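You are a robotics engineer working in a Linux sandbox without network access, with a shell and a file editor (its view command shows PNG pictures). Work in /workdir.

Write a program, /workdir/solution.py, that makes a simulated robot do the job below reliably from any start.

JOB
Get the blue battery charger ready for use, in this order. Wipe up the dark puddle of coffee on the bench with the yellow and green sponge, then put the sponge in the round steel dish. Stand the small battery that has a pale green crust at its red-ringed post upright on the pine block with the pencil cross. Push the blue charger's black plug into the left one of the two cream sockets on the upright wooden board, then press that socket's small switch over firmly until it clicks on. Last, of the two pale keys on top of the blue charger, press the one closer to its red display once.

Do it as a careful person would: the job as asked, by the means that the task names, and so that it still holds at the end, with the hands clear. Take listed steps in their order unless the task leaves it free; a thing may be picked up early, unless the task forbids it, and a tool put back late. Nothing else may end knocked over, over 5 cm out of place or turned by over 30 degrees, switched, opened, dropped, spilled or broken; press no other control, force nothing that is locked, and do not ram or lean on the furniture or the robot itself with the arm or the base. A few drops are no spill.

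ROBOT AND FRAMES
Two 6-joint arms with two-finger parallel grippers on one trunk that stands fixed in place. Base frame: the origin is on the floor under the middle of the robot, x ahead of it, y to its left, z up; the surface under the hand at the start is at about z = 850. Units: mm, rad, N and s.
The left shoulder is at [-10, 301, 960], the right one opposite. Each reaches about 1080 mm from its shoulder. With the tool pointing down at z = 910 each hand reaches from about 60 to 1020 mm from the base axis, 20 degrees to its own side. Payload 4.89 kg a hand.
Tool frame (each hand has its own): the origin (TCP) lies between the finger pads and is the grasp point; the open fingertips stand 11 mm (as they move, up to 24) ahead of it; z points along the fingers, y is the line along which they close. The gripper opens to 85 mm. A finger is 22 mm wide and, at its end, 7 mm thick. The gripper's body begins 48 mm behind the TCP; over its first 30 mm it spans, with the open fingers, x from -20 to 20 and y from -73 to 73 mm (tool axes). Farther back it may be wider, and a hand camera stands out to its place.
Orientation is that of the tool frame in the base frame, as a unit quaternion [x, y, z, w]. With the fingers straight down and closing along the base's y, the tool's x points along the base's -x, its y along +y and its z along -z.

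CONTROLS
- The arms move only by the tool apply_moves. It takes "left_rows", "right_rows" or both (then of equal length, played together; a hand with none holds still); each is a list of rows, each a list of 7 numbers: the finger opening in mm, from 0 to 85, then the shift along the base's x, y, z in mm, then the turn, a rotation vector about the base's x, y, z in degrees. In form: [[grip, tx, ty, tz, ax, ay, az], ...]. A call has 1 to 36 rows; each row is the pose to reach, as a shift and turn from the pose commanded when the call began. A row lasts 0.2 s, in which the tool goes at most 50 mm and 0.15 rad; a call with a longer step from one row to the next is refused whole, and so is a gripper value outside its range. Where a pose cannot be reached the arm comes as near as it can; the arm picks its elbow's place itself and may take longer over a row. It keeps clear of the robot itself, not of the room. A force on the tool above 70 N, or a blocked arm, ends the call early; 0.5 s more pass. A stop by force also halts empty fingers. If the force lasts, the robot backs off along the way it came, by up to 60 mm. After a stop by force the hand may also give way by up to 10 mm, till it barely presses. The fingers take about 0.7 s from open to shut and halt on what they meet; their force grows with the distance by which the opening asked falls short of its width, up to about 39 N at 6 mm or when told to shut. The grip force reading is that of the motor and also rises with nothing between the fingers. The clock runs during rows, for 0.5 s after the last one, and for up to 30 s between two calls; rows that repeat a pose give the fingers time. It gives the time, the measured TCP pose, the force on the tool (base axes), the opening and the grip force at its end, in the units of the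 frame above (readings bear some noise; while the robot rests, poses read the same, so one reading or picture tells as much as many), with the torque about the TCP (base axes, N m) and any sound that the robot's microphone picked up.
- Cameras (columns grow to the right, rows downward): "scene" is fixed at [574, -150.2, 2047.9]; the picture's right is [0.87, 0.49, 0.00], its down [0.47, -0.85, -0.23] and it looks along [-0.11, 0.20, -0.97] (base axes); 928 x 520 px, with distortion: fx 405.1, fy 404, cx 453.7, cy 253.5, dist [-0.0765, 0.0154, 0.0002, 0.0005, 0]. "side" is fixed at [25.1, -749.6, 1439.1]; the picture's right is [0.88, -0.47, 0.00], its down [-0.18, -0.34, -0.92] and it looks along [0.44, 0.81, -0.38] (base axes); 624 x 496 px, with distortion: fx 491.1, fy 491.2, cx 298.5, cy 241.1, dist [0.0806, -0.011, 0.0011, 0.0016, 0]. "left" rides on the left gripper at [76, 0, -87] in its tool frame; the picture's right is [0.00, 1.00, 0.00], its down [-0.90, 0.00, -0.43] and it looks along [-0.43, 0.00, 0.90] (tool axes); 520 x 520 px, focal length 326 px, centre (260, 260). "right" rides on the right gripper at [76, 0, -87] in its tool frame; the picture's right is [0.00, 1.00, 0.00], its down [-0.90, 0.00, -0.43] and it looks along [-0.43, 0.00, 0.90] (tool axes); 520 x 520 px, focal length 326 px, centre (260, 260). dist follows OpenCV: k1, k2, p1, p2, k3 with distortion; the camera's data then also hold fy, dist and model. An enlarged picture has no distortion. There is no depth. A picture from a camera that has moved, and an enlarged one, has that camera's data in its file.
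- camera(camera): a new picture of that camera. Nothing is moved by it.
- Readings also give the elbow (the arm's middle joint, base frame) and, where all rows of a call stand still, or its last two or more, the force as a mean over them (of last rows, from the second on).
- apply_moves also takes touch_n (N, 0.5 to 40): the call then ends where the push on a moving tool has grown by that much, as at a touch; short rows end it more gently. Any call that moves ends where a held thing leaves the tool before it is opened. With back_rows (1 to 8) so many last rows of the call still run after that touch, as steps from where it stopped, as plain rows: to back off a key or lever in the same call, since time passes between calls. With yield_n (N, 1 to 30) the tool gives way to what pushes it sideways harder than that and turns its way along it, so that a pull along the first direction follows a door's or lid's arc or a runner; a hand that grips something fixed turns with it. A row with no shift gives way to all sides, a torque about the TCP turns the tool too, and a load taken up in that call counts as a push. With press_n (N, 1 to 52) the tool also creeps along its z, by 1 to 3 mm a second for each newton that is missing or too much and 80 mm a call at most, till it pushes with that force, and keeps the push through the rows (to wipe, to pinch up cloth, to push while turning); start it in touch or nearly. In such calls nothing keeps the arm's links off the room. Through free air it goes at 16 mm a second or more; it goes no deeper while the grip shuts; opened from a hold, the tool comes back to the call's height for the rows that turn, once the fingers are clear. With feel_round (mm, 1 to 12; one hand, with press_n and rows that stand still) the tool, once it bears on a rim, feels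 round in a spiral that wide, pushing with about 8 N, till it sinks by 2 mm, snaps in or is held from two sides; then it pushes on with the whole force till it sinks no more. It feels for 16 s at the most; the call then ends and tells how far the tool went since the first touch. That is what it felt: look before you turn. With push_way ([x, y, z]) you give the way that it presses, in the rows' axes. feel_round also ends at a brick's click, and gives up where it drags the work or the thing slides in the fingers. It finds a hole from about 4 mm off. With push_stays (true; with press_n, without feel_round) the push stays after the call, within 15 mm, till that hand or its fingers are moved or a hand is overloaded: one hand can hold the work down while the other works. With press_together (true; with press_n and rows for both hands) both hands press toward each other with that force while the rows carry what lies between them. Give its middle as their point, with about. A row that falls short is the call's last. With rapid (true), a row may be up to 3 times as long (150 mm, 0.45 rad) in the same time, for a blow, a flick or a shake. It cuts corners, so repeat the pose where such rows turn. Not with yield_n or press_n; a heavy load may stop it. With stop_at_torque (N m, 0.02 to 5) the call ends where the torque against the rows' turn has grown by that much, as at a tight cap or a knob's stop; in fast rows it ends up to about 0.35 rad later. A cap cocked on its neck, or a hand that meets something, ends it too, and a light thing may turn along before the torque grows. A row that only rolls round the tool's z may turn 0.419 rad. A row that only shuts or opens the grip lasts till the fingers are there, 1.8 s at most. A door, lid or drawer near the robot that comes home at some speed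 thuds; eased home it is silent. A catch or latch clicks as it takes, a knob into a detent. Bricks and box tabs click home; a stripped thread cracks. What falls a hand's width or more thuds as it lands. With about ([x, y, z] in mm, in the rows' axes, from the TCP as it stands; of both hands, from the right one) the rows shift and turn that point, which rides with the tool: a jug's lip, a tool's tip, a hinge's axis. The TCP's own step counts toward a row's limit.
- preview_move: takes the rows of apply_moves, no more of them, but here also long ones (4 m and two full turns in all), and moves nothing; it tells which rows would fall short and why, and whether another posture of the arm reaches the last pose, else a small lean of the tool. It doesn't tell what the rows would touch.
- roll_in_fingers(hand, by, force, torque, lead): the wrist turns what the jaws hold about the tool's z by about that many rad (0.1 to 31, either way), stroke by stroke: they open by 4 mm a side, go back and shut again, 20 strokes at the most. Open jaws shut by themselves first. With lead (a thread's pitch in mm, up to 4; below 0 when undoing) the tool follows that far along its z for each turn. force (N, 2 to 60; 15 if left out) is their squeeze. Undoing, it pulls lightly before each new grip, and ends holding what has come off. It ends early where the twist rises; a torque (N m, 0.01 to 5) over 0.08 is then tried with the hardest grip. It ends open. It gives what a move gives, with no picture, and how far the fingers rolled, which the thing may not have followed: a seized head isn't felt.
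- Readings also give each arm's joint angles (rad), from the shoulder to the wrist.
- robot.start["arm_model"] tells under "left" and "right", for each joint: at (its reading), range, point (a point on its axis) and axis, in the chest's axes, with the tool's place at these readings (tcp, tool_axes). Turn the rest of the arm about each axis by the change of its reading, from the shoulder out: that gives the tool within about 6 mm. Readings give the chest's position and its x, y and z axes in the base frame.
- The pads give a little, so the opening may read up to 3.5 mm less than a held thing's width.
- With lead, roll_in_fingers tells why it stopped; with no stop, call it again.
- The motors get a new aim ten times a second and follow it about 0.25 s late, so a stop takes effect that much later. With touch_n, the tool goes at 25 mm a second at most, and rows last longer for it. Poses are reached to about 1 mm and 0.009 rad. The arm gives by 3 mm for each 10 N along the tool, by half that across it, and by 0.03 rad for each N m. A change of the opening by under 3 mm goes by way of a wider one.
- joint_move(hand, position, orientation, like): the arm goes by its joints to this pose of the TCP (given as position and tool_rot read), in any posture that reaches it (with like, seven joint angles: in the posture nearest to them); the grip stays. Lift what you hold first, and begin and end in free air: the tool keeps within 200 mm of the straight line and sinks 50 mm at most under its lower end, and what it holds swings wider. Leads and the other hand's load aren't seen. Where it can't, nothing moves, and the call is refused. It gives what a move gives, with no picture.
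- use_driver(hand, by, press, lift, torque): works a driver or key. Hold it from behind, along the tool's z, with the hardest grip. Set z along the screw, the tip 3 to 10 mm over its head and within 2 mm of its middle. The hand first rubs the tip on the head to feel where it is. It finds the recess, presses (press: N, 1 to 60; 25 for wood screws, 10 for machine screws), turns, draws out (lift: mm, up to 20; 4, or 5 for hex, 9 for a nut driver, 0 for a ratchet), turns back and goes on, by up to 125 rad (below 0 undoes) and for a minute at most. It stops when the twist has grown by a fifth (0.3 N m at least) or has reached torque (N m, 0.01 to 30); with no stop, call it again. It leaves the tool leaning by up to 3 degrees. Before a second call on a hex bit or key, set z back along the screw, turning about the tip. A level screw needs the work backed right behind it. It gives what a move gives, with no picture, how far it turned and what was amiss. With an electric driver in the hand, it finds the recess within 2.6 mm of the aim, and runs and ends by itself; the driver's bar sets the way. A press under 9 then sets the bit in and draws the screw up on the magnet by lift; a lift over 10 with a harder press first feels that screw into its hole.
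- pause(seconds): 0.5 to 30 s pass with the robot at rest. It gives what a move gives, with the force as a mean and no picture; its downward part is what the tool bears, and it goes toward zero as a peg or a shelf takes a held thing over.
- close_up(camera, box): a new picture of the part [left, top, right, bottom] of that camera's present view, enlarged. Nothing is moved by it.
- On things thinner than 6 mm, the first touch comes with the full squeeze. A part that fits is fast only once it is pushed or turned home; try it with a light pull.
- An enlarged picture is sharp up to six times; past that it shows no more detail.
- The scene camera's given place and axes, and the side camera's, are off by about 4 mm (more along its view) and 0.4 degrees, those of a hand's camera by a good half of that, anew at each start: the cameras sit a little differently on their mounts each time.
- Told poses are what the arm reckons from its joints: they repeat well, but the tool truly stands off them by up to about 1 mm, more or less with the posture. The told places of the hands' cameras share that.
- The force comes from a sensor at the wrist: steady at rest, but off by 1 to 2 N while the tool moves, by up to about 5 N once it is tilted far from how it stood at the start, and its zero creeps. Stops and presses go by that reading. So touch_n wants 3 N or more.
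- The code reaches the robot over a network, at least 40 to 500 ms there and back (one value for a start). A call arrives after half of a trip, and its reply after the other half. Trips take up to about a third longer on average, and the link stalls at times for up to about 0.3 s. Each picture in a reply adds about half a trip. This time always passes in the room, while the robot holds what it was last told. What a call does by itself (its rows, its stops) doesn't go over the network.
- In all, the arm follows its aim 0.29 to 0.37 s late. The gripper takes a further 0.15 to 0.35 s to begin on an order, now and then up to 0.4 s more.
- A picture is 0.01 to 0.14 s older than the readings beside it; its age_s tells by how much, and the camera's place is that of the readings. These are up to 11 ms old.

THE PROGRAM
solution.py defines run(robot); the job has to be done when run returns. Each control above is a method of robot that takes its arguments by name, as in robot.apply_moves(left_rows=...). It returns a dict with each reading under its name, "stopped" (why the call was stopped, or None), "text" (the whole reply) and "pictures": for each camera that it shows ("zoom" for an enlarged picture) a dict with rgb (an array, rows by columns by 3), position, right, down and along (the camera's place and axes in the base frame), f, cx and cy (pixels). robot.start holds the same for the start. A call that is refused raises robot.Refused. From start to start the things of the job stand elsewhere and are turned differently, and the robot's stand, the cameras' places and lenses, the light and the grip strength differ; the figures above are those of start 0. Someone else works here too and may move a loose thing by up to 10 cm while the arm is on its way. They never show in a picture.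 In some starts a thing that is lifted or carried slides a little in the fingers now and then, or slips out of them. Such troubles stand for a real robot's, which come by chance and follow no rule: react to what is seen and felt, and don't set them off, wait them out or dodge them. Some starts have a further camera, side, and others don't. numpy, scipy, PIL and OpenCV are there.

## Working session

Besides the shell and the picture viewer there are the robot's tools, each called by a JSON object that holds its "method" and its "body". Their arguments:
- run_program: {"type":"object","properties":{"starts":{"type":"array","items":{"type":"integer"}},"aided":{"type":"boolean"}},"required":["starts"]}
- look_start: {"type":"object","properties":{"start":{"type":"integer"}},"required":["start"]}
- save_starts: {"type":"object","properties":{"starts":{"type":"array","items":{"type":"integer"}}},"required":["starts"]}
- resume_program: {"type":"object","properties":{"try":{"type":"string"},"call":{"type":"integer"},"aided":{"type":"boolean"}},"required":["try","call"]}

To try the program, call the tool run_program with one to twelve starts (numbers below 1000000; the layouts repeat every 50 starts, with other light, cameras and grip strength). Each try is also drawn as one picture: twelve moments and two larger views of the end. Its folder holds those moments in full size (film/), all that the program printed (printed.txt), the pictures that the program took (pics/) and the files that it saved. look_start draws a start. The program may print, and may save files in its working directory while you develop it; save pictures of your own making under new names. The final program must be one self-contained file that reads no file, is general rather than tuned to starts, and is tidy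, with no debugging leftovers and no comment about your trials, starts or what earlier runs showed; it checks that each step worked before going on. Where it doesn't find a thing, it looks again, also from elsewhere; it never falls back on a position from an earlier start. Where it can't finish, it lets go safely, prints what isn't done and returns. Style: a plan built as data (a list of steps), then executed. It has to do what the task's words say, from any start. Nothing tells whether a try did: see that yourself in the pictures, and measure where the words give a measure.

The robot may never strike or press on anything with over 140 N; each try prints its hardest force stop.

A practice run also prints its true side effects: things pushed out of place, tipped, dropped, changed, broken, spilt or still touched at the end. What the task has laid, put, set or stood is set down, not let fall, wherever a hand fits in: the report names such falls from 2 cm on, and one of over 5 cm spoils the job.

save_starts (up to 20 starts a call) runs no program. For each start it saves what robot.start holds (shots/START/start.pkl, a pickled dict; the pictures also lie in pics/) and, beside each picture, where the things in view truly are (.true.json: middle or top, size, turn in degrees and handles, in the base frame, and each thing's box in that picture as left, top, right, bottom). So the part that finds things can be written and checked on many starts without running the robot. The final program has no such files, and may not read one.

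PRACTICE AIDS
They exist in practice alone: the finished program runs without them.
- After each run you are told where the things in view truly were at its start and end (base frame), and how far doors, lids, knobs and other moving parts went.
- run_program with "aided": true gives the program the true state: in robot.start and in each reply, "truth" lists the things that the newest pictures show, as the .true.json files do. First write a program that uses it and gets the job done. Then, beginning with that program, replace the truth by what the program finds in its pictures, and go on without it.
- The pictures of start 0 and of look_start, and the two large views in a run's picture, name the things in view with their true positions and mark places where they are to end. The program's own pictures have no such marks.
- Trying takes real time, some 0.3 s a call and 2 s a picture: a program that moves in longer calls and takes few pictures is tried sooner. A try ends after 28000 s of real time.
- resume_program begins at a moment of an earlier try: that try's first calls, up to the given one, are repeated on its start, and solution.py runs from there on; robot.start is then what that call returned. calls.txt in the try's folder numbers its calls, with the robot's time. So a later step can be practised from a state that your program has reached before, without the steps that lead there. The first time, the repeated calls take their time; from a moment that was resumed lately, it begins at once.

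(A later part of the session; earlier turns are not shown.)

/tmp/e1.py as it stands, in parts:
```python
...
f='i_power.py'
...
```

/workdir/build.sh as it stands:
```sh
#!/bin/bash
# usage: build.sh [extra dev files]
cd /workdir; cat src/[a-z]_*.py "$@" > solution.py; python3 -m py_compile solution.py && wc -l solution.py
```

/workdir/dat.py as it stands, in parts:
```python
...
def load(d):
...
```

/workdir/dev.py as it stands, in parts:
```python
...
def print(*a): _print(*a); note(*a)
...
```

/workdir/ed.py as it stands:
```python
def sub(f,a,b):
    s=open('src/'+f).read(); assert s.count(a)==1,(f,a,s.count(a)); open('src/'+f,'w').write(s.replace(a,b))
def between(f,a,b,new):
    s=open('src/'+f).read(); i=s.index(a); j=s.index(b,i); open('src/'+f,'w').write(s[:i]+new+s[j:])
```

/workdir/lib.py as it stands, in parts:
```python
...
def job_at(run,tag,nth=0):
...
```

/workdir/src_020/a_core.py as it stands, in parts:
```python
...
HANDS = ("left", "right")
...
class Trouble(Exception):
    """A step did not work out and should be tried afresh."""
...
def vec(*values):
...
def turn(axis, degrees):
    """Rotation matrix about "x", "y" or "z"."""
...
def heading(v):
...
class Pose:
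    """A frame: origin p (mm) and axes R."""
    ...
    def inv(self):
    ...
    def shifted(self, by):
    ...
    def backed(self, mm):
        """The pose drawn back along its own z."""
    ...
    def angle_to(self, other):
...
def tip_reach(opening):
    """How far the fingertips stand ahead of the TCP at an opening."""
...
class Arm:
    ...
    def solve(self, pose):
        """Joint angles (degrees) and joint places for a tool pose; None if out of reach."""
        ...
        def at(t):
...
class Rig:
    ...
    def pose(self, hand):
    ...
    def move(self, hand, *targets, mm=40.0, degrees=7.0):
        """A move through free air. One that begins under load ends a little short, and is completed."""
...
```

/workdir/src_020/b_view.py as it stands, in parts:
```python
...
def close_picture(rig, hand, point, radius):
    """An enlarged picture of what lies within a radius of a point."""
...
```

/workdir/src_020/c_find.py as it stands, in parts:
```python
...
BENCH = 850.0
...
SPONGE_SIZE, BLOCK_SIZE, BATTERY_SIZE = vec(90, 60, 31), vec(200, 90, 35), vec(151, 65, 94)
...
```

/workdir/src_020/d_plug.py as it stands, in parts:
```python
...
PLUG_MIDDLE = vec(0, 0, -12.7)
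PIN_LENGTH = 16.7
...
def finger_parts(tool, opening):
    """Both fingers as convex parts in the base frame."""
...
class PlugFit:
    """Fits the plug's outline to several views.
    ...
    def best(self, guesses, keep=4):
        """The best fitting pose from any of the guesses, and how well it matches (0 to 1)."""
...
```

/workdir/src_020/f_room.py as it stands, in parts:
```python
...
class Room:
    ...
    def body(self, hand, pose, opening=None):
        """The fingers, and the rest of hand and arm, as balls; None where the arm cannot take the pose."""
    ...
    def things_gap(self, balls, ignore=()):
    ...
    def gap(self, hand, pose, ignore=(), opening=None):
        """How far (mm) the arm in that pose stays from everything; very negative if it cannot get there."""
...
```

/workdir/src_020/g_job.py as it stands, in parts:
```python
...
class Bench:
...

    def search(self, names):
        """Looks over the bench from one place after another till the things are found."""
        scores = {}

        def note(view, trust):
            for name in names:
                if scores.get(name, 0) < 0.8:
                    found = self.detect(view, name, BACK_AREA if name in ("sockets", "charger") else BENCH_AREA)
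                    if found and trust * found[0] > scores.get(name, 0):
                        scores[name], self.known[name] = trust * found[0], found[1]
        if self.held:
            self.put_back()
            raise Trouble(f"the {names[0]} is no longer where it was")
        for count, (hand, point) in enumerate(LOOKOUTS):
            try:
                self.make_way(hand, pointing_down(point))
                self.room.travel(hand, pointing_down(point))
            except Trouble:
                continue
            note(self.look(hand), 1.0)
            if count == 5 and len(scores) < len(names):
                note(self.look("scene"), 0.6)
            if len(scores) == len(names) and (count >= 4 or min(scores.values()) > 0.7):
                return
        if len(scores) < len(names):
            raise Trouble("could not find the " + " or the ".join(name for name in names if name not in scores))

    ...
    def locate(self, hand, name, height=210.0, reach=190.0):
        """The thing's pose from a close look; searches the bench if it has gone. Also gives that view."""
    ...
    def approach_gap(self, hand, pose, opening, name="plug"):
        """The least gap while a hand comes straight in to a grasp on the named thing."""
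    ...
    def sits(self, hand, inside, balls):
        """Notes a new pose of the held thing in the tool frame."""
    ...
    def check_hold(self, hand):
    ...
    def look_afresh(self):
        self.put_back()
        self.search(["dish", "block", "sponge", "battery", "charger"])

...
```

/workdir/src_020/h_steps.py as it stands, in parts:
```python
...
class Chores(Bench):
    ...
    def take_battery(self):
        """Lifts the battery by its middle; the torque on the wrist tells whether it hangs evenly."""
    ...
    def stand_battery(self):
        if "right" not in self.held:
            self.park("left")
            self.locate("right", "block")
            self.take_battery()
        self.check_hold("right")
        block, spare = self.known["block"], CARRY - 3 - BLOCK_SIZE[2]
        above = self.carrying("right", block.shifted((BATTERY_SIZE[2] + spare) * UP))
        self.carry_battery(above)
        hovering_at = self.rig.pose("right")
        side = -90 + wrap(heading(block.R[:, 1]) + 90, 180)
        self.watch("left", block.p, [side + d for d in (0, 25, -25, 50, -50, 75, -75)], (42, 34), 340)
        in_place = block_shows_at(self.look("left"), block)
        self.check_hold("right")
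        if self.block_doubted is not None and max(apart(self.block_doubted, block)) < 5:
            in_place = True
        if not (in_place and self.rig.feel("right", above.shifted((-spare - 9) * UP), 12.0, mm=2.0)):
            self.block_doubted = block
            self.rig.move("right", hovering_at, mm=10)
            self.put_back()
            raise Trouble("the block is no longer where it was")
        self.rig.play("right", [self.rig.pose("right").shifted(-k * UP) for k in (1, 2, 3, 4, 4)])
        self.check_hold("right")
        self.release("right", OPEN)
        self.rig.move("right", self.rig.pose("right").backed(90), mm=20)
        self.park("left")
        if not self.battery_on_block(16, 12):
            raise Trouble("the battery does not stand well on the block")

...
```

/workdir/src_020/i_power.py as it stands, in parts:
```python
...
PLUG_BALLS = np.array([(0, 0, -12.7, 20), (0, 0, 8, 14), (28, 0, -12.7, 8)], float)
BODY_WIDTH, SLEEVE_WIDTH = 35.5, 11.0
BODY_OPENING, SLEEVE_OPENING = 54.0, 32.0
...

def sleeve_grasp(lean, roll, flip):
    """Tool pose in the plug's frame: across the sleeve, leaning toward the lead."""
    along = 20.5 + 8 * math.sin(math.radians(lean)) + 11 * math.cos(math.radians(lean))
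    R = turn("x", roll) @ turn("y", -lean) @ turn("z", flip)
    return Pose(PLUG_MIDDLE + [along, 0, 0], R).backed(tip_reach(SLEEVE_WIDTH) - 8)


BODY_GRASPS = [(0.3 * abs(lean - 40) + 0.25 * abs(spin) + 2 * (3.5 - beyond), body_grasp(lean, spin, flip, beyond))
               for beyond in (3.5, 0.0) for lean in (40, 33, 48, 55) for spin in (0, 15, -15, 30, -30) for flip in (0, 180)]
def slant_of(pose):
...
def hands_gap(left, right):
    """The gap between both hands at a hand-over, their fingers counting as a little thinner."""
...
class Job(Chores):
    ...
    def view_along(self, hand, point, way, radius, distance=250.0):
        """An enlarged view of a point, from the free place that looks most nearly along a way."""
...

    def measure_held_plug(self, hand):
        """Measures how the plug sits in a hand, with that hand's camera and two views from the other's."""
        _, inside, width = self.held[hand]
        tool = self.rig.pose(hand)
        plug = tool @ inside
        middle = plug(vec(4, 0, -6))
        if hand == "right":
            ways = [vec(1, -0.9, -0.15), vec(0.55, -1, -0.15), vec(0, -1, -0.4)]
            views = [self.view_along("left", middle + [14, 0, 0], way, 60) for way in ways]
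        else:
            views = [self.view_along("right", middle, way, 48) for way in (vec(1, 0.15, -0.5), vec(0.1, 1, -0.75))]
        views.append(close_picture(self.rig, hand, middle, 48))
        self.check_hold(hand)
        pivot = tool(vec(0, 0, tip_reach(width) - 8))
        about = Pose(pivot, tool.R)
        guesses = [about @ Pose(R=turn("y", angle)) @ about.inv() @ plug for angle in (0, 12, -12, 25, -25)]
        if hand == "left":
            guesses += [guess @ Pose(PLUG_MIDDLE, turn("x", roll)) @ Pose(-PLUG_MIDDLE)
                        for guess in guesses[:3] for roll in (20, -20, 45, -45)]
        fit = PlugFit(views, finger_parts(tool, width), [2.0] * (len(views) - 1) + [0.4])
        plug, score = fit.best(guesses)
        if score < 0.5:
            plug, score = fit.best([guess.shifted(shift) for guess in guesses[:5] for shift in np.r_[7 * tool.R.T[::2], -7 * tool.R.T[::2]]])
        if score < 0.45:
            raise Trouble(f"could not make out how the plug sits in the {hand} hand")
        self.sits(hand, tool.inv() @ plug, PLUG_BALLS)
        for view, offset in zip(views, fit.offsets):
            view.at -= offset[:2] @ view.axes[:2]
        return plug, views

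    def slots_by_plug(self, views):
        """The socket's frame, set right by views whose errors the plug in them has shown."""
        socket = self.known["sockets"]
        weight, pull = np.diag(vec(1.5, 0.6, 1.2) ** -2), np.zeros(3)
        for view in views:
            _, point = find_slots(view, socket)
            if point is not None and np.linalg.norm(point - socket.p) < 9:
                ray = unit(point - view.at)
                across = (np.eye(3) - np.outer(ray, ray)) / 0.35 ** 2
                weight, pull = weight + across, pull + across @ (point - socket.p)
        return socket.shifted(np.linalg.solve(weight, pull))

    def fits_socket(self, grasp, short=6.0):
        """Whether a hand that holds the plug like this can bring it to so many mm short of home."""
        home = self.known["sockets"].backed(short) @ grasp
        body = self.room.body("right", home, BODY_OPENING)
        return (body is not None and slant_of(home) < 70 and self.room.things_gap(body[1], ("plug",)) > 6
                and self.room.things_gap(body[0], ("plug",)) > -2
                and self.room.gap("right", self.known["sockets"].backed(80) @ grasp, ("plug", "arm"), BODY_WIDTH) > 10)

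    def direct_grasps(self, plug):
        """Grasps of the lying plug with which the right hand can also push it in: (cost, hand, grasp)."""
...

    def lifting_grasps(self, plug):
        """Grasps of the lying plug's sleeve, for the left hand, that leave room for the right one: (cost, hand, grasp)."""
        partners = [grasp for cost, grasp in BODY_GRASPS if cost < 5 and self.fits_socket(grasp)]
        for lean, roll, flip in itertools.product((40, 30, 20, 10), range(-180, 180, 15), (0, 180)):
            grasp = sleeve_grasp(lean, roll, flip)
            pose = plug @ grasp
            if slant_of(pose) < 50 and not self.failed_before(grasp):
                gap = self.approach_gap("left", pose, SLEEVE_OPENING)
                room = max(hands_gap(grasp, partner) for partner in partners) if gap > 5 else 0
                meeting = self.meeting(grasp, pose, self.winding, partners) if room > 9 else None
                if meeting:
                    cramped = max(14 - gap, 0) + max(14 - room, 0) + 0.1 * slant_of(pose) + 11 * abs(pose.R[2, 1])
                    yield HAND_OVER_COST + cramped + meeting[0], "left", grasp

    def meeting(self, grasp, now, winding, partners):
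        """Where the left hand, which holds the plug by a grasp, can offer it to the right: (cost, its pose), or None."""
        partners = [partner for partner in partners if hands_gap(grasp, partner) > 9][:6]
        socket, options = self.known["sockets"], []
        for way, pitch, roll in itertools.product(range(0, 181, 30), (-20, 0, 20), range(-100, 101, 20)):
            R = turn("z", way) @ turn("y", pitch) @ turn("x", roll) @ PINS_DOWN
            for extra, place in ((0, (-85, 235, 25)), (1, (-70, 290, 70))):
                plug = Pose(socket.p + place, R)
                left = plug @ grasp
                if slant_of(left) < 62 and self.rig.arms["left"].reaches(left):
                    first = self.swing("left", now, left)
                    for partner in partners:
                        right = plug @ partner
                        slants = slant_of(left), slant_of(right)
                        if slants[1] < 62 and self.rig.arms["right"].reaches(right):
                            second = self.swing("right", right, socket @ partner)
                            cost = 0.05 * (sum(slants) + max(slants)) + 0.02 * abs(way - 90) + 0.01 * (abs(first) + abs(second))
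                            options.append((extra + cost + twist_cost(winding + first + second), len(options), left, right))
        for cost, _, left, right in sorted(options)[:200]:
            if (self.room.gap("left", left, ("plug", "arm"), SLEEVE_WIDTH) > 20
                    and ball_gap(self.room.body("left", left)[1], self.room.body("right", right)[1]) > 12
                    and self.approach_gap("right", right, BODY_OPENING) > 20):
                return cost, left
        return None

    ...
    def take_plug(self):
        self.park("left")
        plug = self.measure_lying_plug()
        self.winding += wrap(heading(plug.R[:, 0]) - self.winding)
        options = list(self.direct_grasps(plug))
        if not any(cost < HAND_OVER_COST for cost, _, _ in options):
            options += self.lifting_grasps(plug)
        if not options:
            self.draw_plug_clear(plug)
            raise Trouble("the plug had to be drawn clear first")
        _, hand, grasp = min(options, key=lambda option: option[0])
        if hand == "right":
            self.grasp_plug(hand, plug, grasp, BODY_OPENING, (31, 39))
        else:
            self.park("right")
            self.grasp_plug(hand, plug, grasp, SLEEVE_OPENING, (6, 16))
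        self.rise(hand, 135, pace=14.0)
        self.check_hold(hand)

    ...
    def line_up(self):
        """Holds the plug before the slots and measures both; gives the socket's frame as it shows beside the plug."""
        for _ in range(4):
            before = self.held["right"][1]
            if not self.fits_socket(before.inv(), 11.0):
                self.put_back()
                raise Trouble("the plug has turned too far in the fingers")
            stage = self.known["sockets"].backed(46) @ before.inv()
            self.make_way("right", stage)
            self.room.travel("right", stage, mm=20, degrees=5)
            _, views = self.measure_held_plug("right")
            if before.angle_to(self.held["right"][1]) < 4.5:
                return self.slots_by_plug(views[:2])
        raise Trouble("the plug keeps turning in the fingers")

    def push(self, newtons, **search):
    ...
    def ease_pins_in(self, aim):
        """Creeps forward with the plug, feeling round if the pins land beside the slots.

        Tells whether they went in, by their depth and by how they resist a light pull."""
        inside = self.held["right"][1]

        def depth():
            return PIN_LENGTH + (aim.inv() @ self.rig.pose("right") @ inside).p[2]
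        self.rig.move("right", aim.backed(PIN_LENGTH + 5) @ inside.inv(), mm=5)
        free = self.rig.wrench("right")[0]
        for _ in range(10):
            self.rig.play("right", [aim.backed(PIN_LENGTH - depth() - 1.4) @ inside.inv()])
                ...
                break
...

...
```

View /workdir/v/a.png

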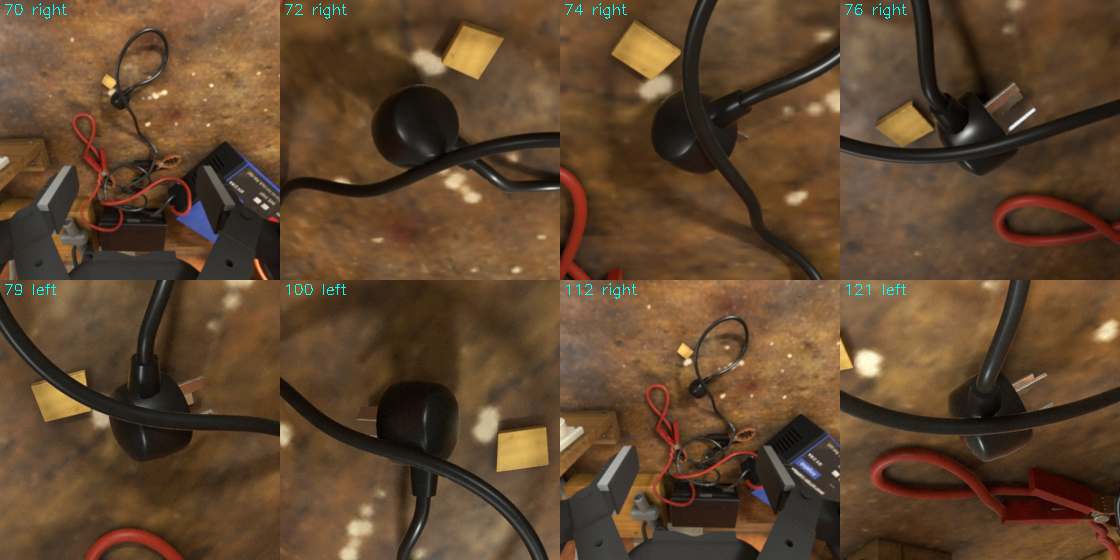

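```bash
cd /workdir; grep -c "park < insert_plug" runs/02[03]*/log.txt runs/019*/log.txt | grep -v ":0"; python3 - <<'E'
from ed import *
# block under the battery
sub('g_job.py','''    def search(self, names):
        """Looks over the bench from one place after another till the things are found."""
''','''    def block_covered(self):
        """Whether the battery was last seen or left on top of the block, which it then hides."""
        return "battery" in self.known and self.known["battery"].p[2] > BENCH + BATTERY_SIZE[2] + BLOCK_SIZE[2] / 2

    def search(self, names):
        """Looks over the bench from one place after another till the things are found."""
''')
sub('g_job.py','''        self.search(["dish", "block", "sponge", "battery", "charger"])''','''        self.search(["dish"] + ([] if self.block_covered() else ["block"]) + ["sponge", "battery", "charger"])''')
sub('h_steps.py','''            self.locate("right", "block")
            self.take_battery()''','''            if not self.block_covered():
                self.locate("right", "block")
            self.take_battery()''')
# close look
between('i_power.py','    def measure_held_plug(self, hand):','    def slots_by_plug','''    def fit_held_plug(self, hand, views, slack):
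        """The held plug's pose from the views, the last of them the hand's own; None if it cannot be made out.

        The views' places are set right by it."""
        self.check_hold(hand)
        _, inside, width = self.held[hand]
        tool = self.rig.pose(hand)
        about = tool.backed(8 - tip_reach(width))
        guesses = [about @ Pose(R=turn("y", angle)) @ about.inv() @ tool @ inside for angle in (0, 12, -12, 25, -25)]
        if hand == "left":
            guesses += [guess @ Pose(PLUG_MIDDLE, turn("x", roll)) @ Pose(-PLUG_MIDDLE)
                        for guess in guesses[:3] for roll in (20, -20, 45, -45)]
        fit = PlugFit(views, finger_parts(tool, width), [slack] * (len(views) - 1) + [0.4])
        plug, score = fit.best(guesses)
        if score < 0.5:
            plug, score = fit.best([guess.shifted(shift) for guess in guesses[:5] for shift in np.r_[7 * tool.R.T[::2], -7 * tool.R.T[::2]]])
        for view, offset in zip(views, fit.offsets):
            view.at -= offset[:2] @ view.axes[:2]
        return plug if score > 0.45 else None

    def measure_held_plug(self, hand):
        """Measures how the plug sits in a hand, with that hand's camera and views from the other's."""
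        middle = (self.rig.pose(hand) @ self.held[hand][1])(vec(4, 0, -6))
        if hand == "right":
            ways = [vec(1, -0.9, -0.15), vec(0.55, -1, -0.15), vec(0, -1, -0.4)]
            views = [self.view_along("left", middle + [14, 0, 0], way, 60) for way in ways]
        else:
            views = [self.view_along("right", middle, way, 48) for way in (vec(1, 0.15, -0.5), vec(0.1, 1, -0.75))]
        views.append(close_picture(self.rig, hand, middle, 48))
        plug = self.fit_held_plug(hand, views, 2.0)
        if plug is None:
            raise Trouble(f"could not make out how the plug sits in the {hand} hand")
        self.sits(hand, self.rig.pose(hand).inv() @ plug, PLUG_BALLS)
        return plug, views

''')
sub('i_power.py','''        """Holds the plug before the slots and measures both; gives the socket's frame as it shows beside the plug."""
        for _ in range(4):''','''        """Holds the plug before the slots, measures both and closes in; gives the socket's frame as it shows beside the plug."""
        for _ in range(5):''')
sub('i_power.py','''                return self.slots_by_plug(views[:2])
        raise Trouble("the plug keeps turning in the fingers")
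''','''                aim = self.slots_by_plug(views[:2])
                if self.close_in(aim, views[2]):
                    return aim
        raise Trouble("the plug keeps turning in the fingers")

    def close_in(self, aim, side_view):
        """Brings the pins near the slots, and makes up for any turn that the lead gives the plug on meeting the board.

        Tells whether the plug has settled."""
        for _ in range(4):
            inside = self.held["right"][1]
            near = aim.backed(PIN_LENGTH + 5) @ inside.inv()
            if not self.fits_socket(inside.inv(), 11.0) or self.room.gap("right", near, ("plug", "sockets")) < 3:
                break
            self.rig.move("right", near, mm=5, degrees=2)
            views = [close_picture(self.rig, hand, (near @ inside)(vec(4, 0, -6)), 48) for hand in HANDS]
            views[0].at = side_view.at.copy()
            plug = self.fit_held_plug("right", views, 0.4)
            if plug is None or plug.angle_to(self.rig.pose("right") @ inside) < 2.5:
                return True
            self.sits("right", self.rig.pose("right").inv() @ plug, PLUG_BALLS)
        self.rig.move("right", self.rig.pose("right").shifted([-24, 0, 0]), mm=5)
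        return False
''')
sub('i_power.py','''        self.rig.move("right", aim.backed(PIN_LENGTH + 5) @ inside.inv(), mm=5)
        free =''','''        free =''')
sub('i_power.py','body is not None and slant_of(home) < 70 and','body is not None and slant_of(home) < 86 and')
sub('i_power.py','if slant_of(left) < 62 and','if slant_of(left) < 82 and')
sub('i_power.py','if slants[1] < 62 and','if slants[1] < 82 and')
E
cat > t41.py <<'E'
from lib import *
d='runs/023_start119'; D=load(d)
fits=[k for k in D if isinstance(k,str) and k.startswith('fit')]
J=job_at(d[5:],'take_plug',1)
for fk in fits[5:]:
    plug=Pose(D[fk]['p'],D[fk]['R']); J.known['plug']=plug; J.winding=heading(plug.R[:,0]); t=time.time()
    o=list(J.direct_grasps(plug))+list(J.lifting_grasps(plug))
    if not o: print(fk,'none',time.time()-t); continue
    c,h,g=min(o,key=lambda o:o[0]); partners=[g for _,g in sorted(BODY_GRASPS,key=lambda p:p[0]) if J.fits_socket(g)]
    m=J.meeting(g,plug@g,J.winding,partners); P=m[1]@g.inv()
    print(fk,len(o),h,round(c),'pick slant',round(slant_of(plug@g)),'meet',round(m[0]),m[1].p.round(),m[1].R[:,2].round(2),'plug z',P.R[:,2].round(2),'x',P.R[:,0].round(2),round(time.time()-t,1))
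J=job_at(d[5:],'insert_plug',1); f=D['fit135']; inside=tool(D[135],'right').inv()@Pose(f['p'],f['R']); H=J.known['sockets'].backed(11)@inside.inv()
print(J.fits_socket(inside.inv(),11),slant_of(H),J.rig.arms['right'].solve(H)['joints'].round(),J.rig.arms['right'].limits.round().tolist())
E
python3 t41.py
```

```text
runs/023_start125/log.txt:1
runs/019_start35/log.txt:1
fit152 none 0.08110547065734863
fit176 none 0.06905889511108398
fit201 none 0.05351829528808594
fit225 none 0.06364870071411133
fit249 none 0.06011176109313965
fit273 none 0.05318808555603027
fit297 none 0.06366443634033203
fit321 none 0.051995038986206055
fit345 none 0.05795884132385254
fit369 none 0.05456829071044922
False 84.9609191404981 [  7.  38. 135. 258.  97.  -0.] [[-170.0, 170.0], [-95.0, 112.0], [2.0, 164.0], [-66.0, 273.0], [-170.0, 170.0], [-175.0, 175.0]]
```

```bash
cd /workdir; cat > t42.py <<'E'
from lib import *
d='runs/023_start119'; D=load(d)
J=job_at(d[5:],'take_plug',1); print({k:v.p.round().tolist() for k,v in J.known.items()})
for fk in ('fit152','fit201'):
    plug=Pose(D[fk]['p'],D[fk]['R']); J.known['plug']=plug; print(plug([26,0,-12.7]).round())
    partners=[g for c,g in BODY_GRASPS if c<5 and J.fits_socket(g)]
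    for lean,roll,flip in itertools.product((30,20,10,0,-10),range(-180,180,15),(0,)):
        g=sleeve_grasp(lean,roll,flip); P=plug@g
        if slant_of(P)<42: print((lean,roll,round(slant_of(P)),round(J.approach_gap('left',P,32)),round(max(hands_gap(g,p) for p in partners))),end=' ')
    print()
J=job_at(d[5:],'insert_plug',1); f=D['fit135']; inside=tool(D[135],'right').inv()@Pose(f['p'],f['R']); H=J.known['sockets'].backed(11)@inside.inv()
b=J.room.body('right',H,BODY_OPENING); print(J.room.things_gap(b[1],('plug',)),J.room.things_gap(b[0],('plug',)),J.room.gap('right',J.known['sockets'].backed(80)@inside.inv(),('plug','arm'),35.5))
E
python3 t42.py
```

```text
{'charger': [833.0, 311.0, 942.0], 'puddle': [510.0, 150.0, 850.0], 'sponge': [351.0, 580.0, 895.0], 'dish': [349.0, 577.0, 892.0], 'block': [276.0, -92.0, 885.0], 'sockets': [632.0, -251.0, 986.0], 'battery': [276.0, -90.0, 979.0], 'plug': [572.0, 19.0, 881.0]}
[470. -19. 858.]
(20, 150, 39, -19, 28) (20, 165, 39, -24, 27) (10, -180, 36, -5, 26) (10, 135, 36, -4, 25) (10, 150, 29, 0, 25) (10, 165, 29, 0, 26) (0, -180, 29, -3, 25) (0, -165, 41, -15, 23) (0, 120, 41, -14, 26) (0, 135, 28, -3, 22) (0, 150, 19, 1, 22) (0, 165, 20, 1, 23) (-10, -180, 23, -2, 22) (-10, -165, 37, -11, 20) (-10, 120, 37, -10, 19) (-10, 135, 23, -2, 19) (-10, 150, 11, 3, 17) (-10, 165, 11, 3, 20) 
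[515.  -9. 858.]
(20, 150, 40, -47, 28) (10, 120, 41, -999, 27) (10, 135, 33, -999, 25) (10, 150, 30, -33, 25) (10, 165, 34, -26, 26) (0, -180, 36, -6, 25) (0, 120, 35, -999, 26) (0, 135, 24, -12, 22) (0, 150, 20, -7, 22) (0, 165, 25, -5, 23) (-10, -180, 32, -5, 22) (-10, 120, 29, -4, 19) (-10, 135, 17, 1, 19) (-10, 150, 10, 5, 17) (-10, 165, 19, 0, 20) 
17.477854598637677 12.293142499979243 -25.222576614577974
```

```bash
cd /workdir; python3 - <<'E'
from ed import *
between('i_power.py','def sleeve_grasp(','BODY_GRASPS = ','''def sleeve_grasp(lean, roll, flip, beyond):
    """Tool pose in the plug's frame: across the sleeve, leaning toward the lead, the tips beyond its axis."""
    sine = math.sin(math.radians(lean))
    along = 20.5 + max(beyond * sine, -14 * sine) + 11 * math.cos(math.radians(lean))
    R = turn("x", roll) @ turn("y", -lean) @ turn("z", flip)
    return Pose(PLUG_MIDDLE + [along, 0, 0], R).backed(tip_reach(SLEEVE_WIDTH) - beyond)


''')
sub('i_power.py','def lifting_grasps(self, plug):','def lifting_grasps(self, plug, leans, beyond):')
sub('i_power.py','itertools.product((40, 30, 20, 10), range(-180, 180, 15), (0, 180)):\n            grasp = sleeve_grasp(lean, roll, flip)','itertools.product(leans, range(-180, 180, 15), (0, 180)):\n            grasp = sleeve_grasp(lean, roll, flip, beyond)')
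sub('i_power.py','''            options += self.lifting_grasps(plug)
''','''            options += self.lifting_grasps(plug, (40, 30, 20, 10), 8.0)
        for beyond in (6.0, 4.0):
            options = options or list(self.lifting_grasps(plug, (20, 10, 0, -10), beyond))
''')
sub('i_power.py','''    def fits_socket(self, grasp, short=6.0):
        """Whether a hand that holds the plug like this can bring it to so many mm short of home."""''','''    def fits_socket(self, grasp, short=6.0, far=80.0):
        """Whether a hand that holds the plug like this can bring it from far (mm) before the socket to a little short of home."""''')
sub('i_power.py','self.known["sockets"].backed(80) @ grasp','self.known["sockets"].backed(far) @ grasp')
sub('i_power.py','self.fits_socket(before.inv(), 11.0)','self.fits_socket(before.inv(), 11.0, 50.0)')
sub('i_power.py','self.fits_socket(inside.inv(), 11.0)','self.fits_socket(inside.inv(), 11.0, 50.0)')
E
sed -i 's/o=list(J.direct_grasps(plug))+list(J.lifting_grasps(plug))/o=list(J.direct_grasps(plug))+list(J.lifting_grasps(plug,(40,30,20,10),8.)); o=o or list(J.lifting_grasps(plug,(20,10,0,-10),6.)); o=o or list(J.lifting_grasps(plug,(20,10,0,-10),4.))/; s/fits_socket(inside.inv(),11)/fits_socket(inside.inv(),11,50)/' t41.py; sed -i 's/J.lifting_grasps(plug)/J.lifting_grasps(plug,(40,30,20,10),8.)/' t32.py; python3 t41.py
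```

```text
fit152 8 left 72 pick slant 11 meet 11 [ 536.   15. 1009.] [-0.83 -0.42 -0.38] plug z [ 0.88  0.44 -0.16] x [-0.47  0.81 -0.34] 0.8
fit176 4 left 73 pick slant 10 meet 12 [ 536.   14. 1006.] [-0.78 -0.43 -0.45] plug z [0.82 0.54 0.16] x [-0.47  0.81 -0.34] 0.6
fit201 3 left 72 pick slant 10 meet 12 [ 534.   14. 1008.] [-0.83 -0.42 -0.38] plug z [ 0.88  0.44 -0.16] x [-0.47  0.81 -0.34] 0.5
fit225 6 left 70 pick slant 9 meet 11 [ 536.   15. 1009.] [-0.83 -0.42 -0.38] plug z [ 0.88  0.44 -0.16] x [-0.47  0.81 -0.34] 0.7
fit249 1 left 72 pick slant 10 meet 12 [ 534.   14. 1008.] [-0.83 -0.42 -0.38] plug z [ 0.88  0.44 -0.16] x [-0.47  0.81 -0.34] 0.3
fit273 2 left 71 pick slant 11 meet 12 [ 536.   15. 1009.] [-0.83 -0.42 -0.38] plug z [ 0.88  0.44 -0.16] x [-0.47  0.81 -0.34] 0.4
fit297 4 left 71 pick slant 9 meet 11 [ 534.   14. 1008.] [-0.83 -0.42 -0.38] plug z [ 0.88  0.44 -0.16] x [-0.47  0.81 -0.34] 0.4
fit321 2 left 72 pick slant 11 meet 12 [ 536.   15. 1009.] [-0.83 -0.42 -0.38] plug z [ 0.88  0.44 -0.16] x [-0.47  0.81 -0.34] 0.3
fit345 1 left 72 pick slant 9 meet 12 [ 534.   14. 1008.] [-0.83 -0.42 -0.38] plug z [ 0.88  0.44 -0.16] x [-0.47  0.81 -0.34] 0.3
fit369 3 left 72 pick slant 12 meet 12 [ 536.   15. 1009.] [-0.83 -0.42 -0.38] plug z [ 0.88  0.44 -0.16] x [-0.47  0.81 -0.34] 0.6
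False 84.9609191404981 [  7.  38. 135. 258.  97.  -0.] [[-170.0, 170.0], [-95.0, 112.0], [2.0, 164.0], [-66.0, 273.0], [-170.0, 170.0], [-175.0, 175.0]]
```

```bash
cd /workdir; cat resume.py
```

```text
# usage: resume.py RUNDIR:TAG[:nth] ... [extra.py] : builds solution.py to resume at those states
import sys,pickle,base64,subprocess,re
R=[]
for a in sys.argv[1:]:
    if a.endswith('.py'): continue
    run,tag,*n=a.split(':'); S=pickle.load(open(f'runs/{run}/states.pkl','rb')); c,(tag,blob)=[(c,v) for c,v in S.items() if v[0]==tag][int(n[0]) if n else 0]
    t=float(re.search(rf'STATE {tag} call {c} t (\S+)',open(f'runs/{run}/log.txt').read()).group(1))
    R.append((tag,base64.b64encode(blob).decode(),c,t)); print(run,tag,'call',c,t)
open('/tmp/res.py','w').write(f'RESUMES={R!r}\n')
subprocess.run(['./build.sh','dev.py','/tmp/res.py']+[a for a in sys.argv[1:] if a.endswith('.py')])
```

```bash
cd /workdir; python3 resume.py 023_start119:take_plug:1
```

```text
2411 solution.py
023_start119 take_plug call 144 350.4
```

{"method": "resume_program", "body": {"try": "023_start119", "call": 144}}

```text
start 119: the program ran to its end; ended at 763 s after 166 calls; force stops 0; side effects: none; picture: runs/024_start119/film.png
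truly, at the start (base frame, mm): sponge middle [380.0, 238.0, 866.0]; steel parts dish middle [348.0, 577.0, 871.0], turned -110.0 degrees; gate battery middle [495.0, -290.0, 897.0], turned -87.0 degrees; marked pine block middle [276.0, -91.0, 867.0], turned 91.0 degrees; blue charger plug middle [521.0, -104.0, 871.0], turned -67.0 degrees; inner bench outlet middle [648.0, -250.0, 1003.0], turned -90.0 degrees; inner bench outlet switch middle [625.0, -245.0, 1033.0], turned to 0.0 degrees (shut 0.0, open 48.0); rate key middle [781.0, 274.0, 940.0], slid to -0.0 (shut 0.0, open 2.0); outer bench outlet switch middle [625.0, -345.0, 1033.0], turned to 0.0 degrees (shut 0.0, open 48.0); cartridge fuse middle [384.0, -170.0, 857.0], turned -80.0 degrees
truly, at the end (base frame, mm): sponge middle [352.0, 577.0, 880.0]; steel parts dish middle [348.0, 577.0, 871.0], turned -110.0 degrees; gate battery middle [276.0, -90.0, 932.0], turned -89.0 degrees; marked pine block middle [276.0, -91.0, 867.0], turned 91.0 degrees; blue charger plug middle [622.0, -250.0, 981.0], turned -91.0 degrees; inner bench outlet middle [648.0, -250.0, 1003.0], turned -90.0 degrees; inner bench outlet switch middle [625.0, -255.0, 1033.0], turned to 48.0 degrees (shut 0.0, open 48.0); rate key middle [781.0, 274.0, 940.0], slid to -0.0 (shut 0.0, open 2.0); outer bench outlet switch middle [625.0, -345.0, 1033.0], turned to 0.0 degrees (shut 0.0, open 48.0); wire brush middle [400.0, -500.0, 870.0], turned -85.0 degrees; alarm battery middle [510.0, -500.0, 897.0], turned -98.0 degrees; degreaser spray middle [275.0, -710.0, 985.0], turned -90.0 degrees; cartridge fuse middle [384.0, -245.0, 857.0], turned -105.0 degrees
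truly, parts that move: inner bench outlet switch turns from 0 (shut) to 48 (open) degrees: 0 at the start, 0 to 48 on the way, 48 at the end; rate key slides from 0 (shut) to 2 (open) mm: -0 at the start, -0 to -0 on the way, -0 at the end; outer bench outlet switch turns from 0 (shut) to 48 (open) degrees: 0 at the start, 0 to 0 on the way, 0 at the end; start key slides from 0 (shut) to 2 (open) mm: -0 at the start, -0 to -0 on the way, -0 at the end; blue charger black clamp lever turns from 0 (shut) to 28 (open) degrees: -0 at the start, -0 to -0 on the way, -0 at the end; blue charger red clamp lever turns from 0 (shut) to 28 (open) degrees: -0 at the start, -0 to -0 on the way, -0 at the end; drill chuck turns from 0 (shut) to 360 (open) degrees: 0 at the start, 0 to 0 on the way, 0 at the end; drill trigger slides from 0 (shut) to 7 (open) mm: -0 at the start, -0 to -0 on the way, -0 at the end
Trying to push the plug into the left socket: the fingers met something on their way round the plug.
Trying to switch the socket on: the charger's display stays dark.
Trying to switch the socket on: the charger's display stays dark.
Trying to switch the socket on: the plug does not go home.
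Not done: switch the socket on; press the key nearer the display; see that the sponge and the battery have stayed in place; take the hands clear.
```

```bash
cd /workdir; grep -v "travel_to_any < view_along\|pic .* view_along\|set_grip\|pic \|recover\|park\|read_charger\|STATE" runs/024_start119/log.txt | sed 's/ < plug_in//; s/T\[[^]]*\] //; s/the force on the tool changed.*//' | cut -c1-185 | head -112 | tail -88
```

```text
   # WINDING -5.97
179 t437.6 l [494.5, -3.9, 1009.3] F[-0.1, -0.4, -1.7] o13.3/21.6  rise < take_plug  
   # WINDING -6.0
180 t444.0 l [535.6, 14.4, 1009.3] F[0.2, -2.7, -3.0] o13.3/20.8  hand_over  
   # fit 0.62 [0.66 0.63 0.45] [ 546.37  -14.49 1017.01] z [0.82 0.56 0.08] x [-0.48  0.77 -0.43] vs first guess 16.95 [-0.08  0.99  5.91] off [1.09 0.42 0.09]
186 t457.3 r [499.9, -99.2, 1031.3] F[-3.3, -1.9, 1.6] o85.1/0.1  grasp_plug < hand_over  
   # SHIFT [-0.05  0.07 -0.46]
189 t461.4 r [516.4, -66.1, 1024.2] F[-3.6, -1.8, 1.2] o54.4/0.1  grasp_plug < hand_over  
190 t464.6 r [532.2, -32.9, 1018.9] F[-3.3, -2.2, 1.7] o54.4/0.1 {'touch_n': 6.0} feel < grasp_plug < hand_over  
   # WINDING 75.52
   # WINDING 75.04
193 t471.5 l [610.5, 52.4, 1042.7] F[0.6, -2.2, -2.5] o31.8/0.1  plug_in  
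196 t483.1 r [564.6, -250.7, 993.6] F[-1.2, -1.9, 2.0] o36.6/20.7  line_up < insert_plug  
   # fit 0.76 [0.75 0.86 0.62] [ 586.34 -250.29  986.6 ] z [ 1.    0.02 -0.02] x [-0.02  0.01 -1.  ] vs first guess 1.24 [0.42 0.98 1.58] off [1.14 0.99 0.95 0.1 ]
   # AIM [ 631.14 -250.53  985.83]
204 t496.1 r [586.9, -250.4, 992.9] F[-1.6, -2.6, 2.3] o36.6/20.7  close_in < line_up < insert_plug  
   # fit 0.71 [0.69 0.8  0.65] [ 609.07 -251.61  986.19] z [ 1.   -0.07 -0.01] x [-0.01  0.01 -1.  ] vs first guess 3.91 [ 0.26 -1.3  -0.25] off [0.17 0.14]
207 t498.2 r [586.9, -250.4, 992.4] F[-2.4, -2.3, 2.6] o36.6/20.7  close_in < line_up < insert_plug  
   # fit 0.69 [0.65 0.77 0.74] [ 609.12 -249.76  985.77] z [ 1.    0.03 -0.01] x [-0.01 -0.01 -1.  ] vs first guess 1.42 [-0.01  0.45 -0.02] off [0.1  0.12]
210 t500.1 r [588.7, -250.5, 991.9] F[-1.9, -2.1, 2.5] o36.6/20.7  ease_pins_in < insert_plug  
211 t501.1 r [589.7, -250.5, 991.9] F[-2.4, -2.5, 2.3] o36.6/20.8  ease_pins_in < insert_plug  
212 t502.1 r [591.8, -251.4, 992.7] F[-2.4, -2.4, 1.9] o36.6/21.1  ease_pins_in < insert_plug  
213 t503.1 r [591.3, -250.8, 993.0] F[-5.7, -4.6, 2.2] o36.6/20.6  ease_pins_in < insert_plug  
214 t511.0 r [602.6, -251.5, 993.3] F[-0.3, -0.7, 2.1] o36.6/20.9 {'press_n': 16.0, 'push_way': [1, 0, 0], 'feel_round': 2.0} push < ease_pins_in < insert_plug STOP stopped in row 10 (r
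   TEXT t: 511.0 | the right tool went since the first touch: [11.1, -0.5, 0.3] | stopped in row 10 (right hand): it sank and bears again, or is held from two sides; the commanded pose 
215 t512.4 r [602.1, -251.4, 993.1] F[3.6, -0.5, 2.7] o36.6/20.5  ease_pins_in < insert_plug  
216 t515.2 r [604.7, -250.6, 993.5] F[-21.6, -0.7, 2.1] o36.6/20.4 {'press_n': 22.0, 'push_way': [1, 0, 0]} push < ease_pins_in < insert_plug  
   # DEPTH True
   # WINDING 124.47
218 t520.7 r [552.0, -253.7, 1030.7] F[-0.6, -2.5, 2.2] o54.4/0.0  insert_plug  
220 t527.0 r [530.5, -250.4, 988.1] F[-0.5, -2.5, 2.3] o54.4/0.1  push_plug_home  
222 t531.3 r [560.4, -249.9, 988.1] F[-1.2, -2.8, 2.1] o0.0/16.9  push_plug_home  
223 t534.0 r [572.8, -250.6, 988.5] F[-1.8, -2.5, 2.3] o0.0/11.2 {'touch_n': 5.0} feel < push_plug_home STOP stopped in row 10 (right hand): 
224 t536.8 r [573.9, -250.3, 988.7] F[-29.5, -4.4, 2.6] o0.0/11.5 {'press_n': 30.0, 'push_way': [1, 0, 0]} push < push_plug_home  
225 t539.6 r [575.1, -250.3, 988.8] F[-42.2, -4.5, 3.4] o0.0/11.1 {'press_n': 42.0, 'push_way': [1, 0, 0]} push < push_plug_home  
226 t542.4 r [576.7, -250.3, 989.4] F[-49.1, -5.7, 3.2] o0.0/11.0 {'press_n': 52.0, 'push_way': [1, 0, 0]} push < push_plug_home  
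227 t544.7 r [547.1, -250.9, 987.3] F[-0.4, -2.5, 2.0] o0.0/17.3  push_plug_home  
228 t546.1 r [530.3, -250.1, 988.0] F[-0.3, -2.7, 2.3] o0.0/16.5  push_plug_home  
   # SHIFT [-1.75  0.44 -1.35]
232 t558.7 r [578.6, -221.1, 1109.2] F[0.0, -1.8, 0.9] o0.0/16.5  switch_on  
234 t562.7 r [608.3, -220.3, 1046.3] F[0.5, -1.4, 1.0] o0.0/17.1  switch_on  
235 t566.2 r [608.3, -241.3, 1046.0] F[-1.4, 2.3, 1.5] o0.0/17.5 {'touch_n': 25.0} feel < switch_on STOP stopped in row 14 (right hand): 
   TEXT t: 566.2 | heard: click | stopped in row 14 (right hand): 
236 t567.6 r [609.1, -229.7, 1045.9] F[0.3, -1.5, 0.5] o0.0/16.8  switch_on  
237 t569.9 r [579.0, -228.5, 1109.0] F[0.8, -1.2, 0.5] o0.0/17.2  switch_on  
243 t587.6 r [529.9, -250.4, 988.1] F[-1.4, -2.8, 2.5] o85.1/0.0  push_plug_home < switch_on  
245 t592.3 r [560.0, -250.6, 988.0] F[-0.7, -2.7, 1.8] o0.0/16.5  push_plug_home < switch_on  
246 t595.4 r [575.6, -250.4, 988.3] F[-2.4, -2.5, 2.7] o0.0/10.5 {'touch_n': 5.0} feel < push_plug_home < switch_on STOP stopped in row 12 (right hand): 
247 t598.2 r [576.1, -250.6, 988.6] F[-30.3, -5.0, 2.3] o0.0/11.2 {'press_n': 30.0, 'push_way': [1, 0, 0]} push < push_plug_home < switch_on  
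248 t601.0 r [576.3, -250.6, 988.5] F[-42.8, -5.0, 2.3] o0.0/11.1 {'press_n': 42.0, 'push_way': [1, 0, 0]} push < push_plug_home < switch_on  
249 t603.8 r [576.4, -250.6, 988.6] F[-51.2, -4.5, 2.1] o0.0/11.0 {'press_n': 52.0, 'push_way': [1, 0, 0]} push < push_plug_home < switch_on  
250 t606.0 r [547.7, -250.6, 987.5] F[-0.7, -3.2, 2.1] o0.0/17.3  push_plug_home < switch_on  
251 t607.5 r [530.2, -250.5, 988.0] F[-0.3, -2.7, 2.0] o0.0/17.0  push_plug_home < switch_on  
   # SHIFT [-1.19  0.27 -0.86]
   # Trying to switch the socket on: the charger's display stays dark.
258 t626.0 r [578.6, -221.0, 1110.0] F[0.4, -1.4, 0.9] o84.7/0.0  switch_on  
260 t631.1 r [608.6, -220.5, 1045.5] F[0.2, -1.8, 1.4] o0.0/16.4  switch_on  
261 t634.6 r [608.0, -241.5, 1046.1] F[-0.7, 2.5, 2.7] o0.0/16.5 {'touch_n': 25.0} feel < switch_on STOP stopped in row 14 (right hand): 
   TEXT t: 634.6 | stopped in row 14 (right hand): 
262 t636.0 r [608.7, -229.6, 1044.8] F[0.3, -1.9, 0.4] o0.0/16.7  switch_on  
263 t638.2 r [579.7, -228.1, 1109.6] F[0.9, -1.3, 0.2] o0.0/16.6  switch_on  
269 t656.2 r [530.3, -251.3, 987.6] F[-0.8, -3.0, 2.7] o84.7/0.1  push_plug_home < switch_on  
271 t660.6 r [560.4, -251.0, 987.8] F[-0.9, -2.8, 2.2] o0.0/16.1  push_plug_home < switch_on  
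272 t663.5 r [575.6, -250.3, 988.6] F[-1.4, -3.0, 2.3] o0.0/10.8 {'touch_n': 5.0} feel < push_plug_home < switch_on STOP stopped in row 11 (right hand): 
273 t666.4 r [576.2, -250.4, 988.7] F[-30.3, -4.6, 2.2] o0.0/11.6 {'press_n': 30.0, 'push_way': [1, 0, 0]} push < push_plug_home < switch_on  
274 t669.2 r [576.3, -250.4, 988.8] F[-42.6, -3.8, 2.2] o0.0/11.3 {'press_n': 42.0, 'push_way': [1, 0, 0]} push < push_plug_home < switch_on  
275 t672.0 r [576.5, -250.3, 988.9] F[-53.5, -5.0, 1.8] o0.0/11.2 {'press_n': 52.0, 'push_way': [1, 0, 0]} push < push_plug_home < switch_on  
276 t674.2 r [547.1, -251.1, 987.7] F[-0.4, -3.0, 2.1] o0.0/15.7  push_plug_home < switch_on  
277 t675.6 r [530.2, -250.4, 987.4] F[-0.1, -2.9, 2.2] o0.0/15.9  push_plug_home < switch_on  
   # SHIFT [-1.64  0.   -0.  ]
   # Trying to switch the socket on: the charger's display stays dark.
284 t693.8 r [578.6, -220.6, 1109.9] F[0.7, -1.6, 1.1] o85.1/0.1  switch_on  
286 t698.9 r [609.3, -220.5, 1045.8] F[0.6, -1.3, 1.2] o0.0/14.0  switch_on  
287 t702.4 r [607.8, -241.8, 1046.4] F[-0.9, 2.0, 0.7] o0.0/13.8 {'touch_n': 25.0} feel < switch_on STOP stopped in row 14 (right hand): 
   TEXT t: 702.4 | stopped in row 14 (right hand): 
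288 t703.8 r [609.0, -229.5, 1045.8] F[0.4, -1.7, 1.1] o0.0/13.7  switch_on  
289 t706.0 r [578.7, -229.0, 1109.2] F[0.5, -1.6, 0.4] o0.0/13.9  switch_on  
295 t724.0 r [530.2, -251.4, 988.4] F[-1.4, -3.0, 2.1] o85.1/0.0  push_plug_home < switch_on  
297 t728.6 r [560.3, -250.3, 987.5] F[-1.3, -2.5, 1.5] o0.0/16.9  push_plug_home < switch_on  
298 t731.5 r [575.7, -250.6, 988.2] F[-1.3, -2.9, 2.0] o0.0/11.0 {'touch_n': 5.0} feel < push_plug_home < switch_on STOP stopped in row 11 (right hand): 
299 t734.3 r [576.2, -250.4, 988.3] F[-30.3, -4.8, 2.1] o0.0/11.0 {'press_n': 30.0, 'push_way': [1, 0, 0]} push < push_plug_home < switch_on  
300 t737.1 r [576.3, -250.4, 988.4] F[-43.0, -4.3, 2.4] o0.0/11.3 {'press_n': 42.0, 'push_way': [1, 0, 0]} push < push_plug_home < switch_on  
301 t739.9 r [576.4, -250.3, 988.5] F[-53.6, -5.4, 2.0] o0.0/10.8 {'press_n': 52.0, 'push_way': [1, 0, 0]} push < push_plug_home < switch_on  
302 t742.2 r [547.1, -250.8, 987.7] F[-0.8, -3.1, 2.2] o0.0/17.3  push_plug_home < switch_on  
303 t743.6 r [530.6, -251.0, 988.0] F[-0.3, -3.0, 2.1] o0.0/17.0  push_plug_home < switch_on  
   # SHIFT None
   # Trying to switch the socket on: the plug does not go home.
   # Not done: switch the socket on; press the key nearer the display; see that the sponge and the battery have stayed in place; take the hands clear.
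```

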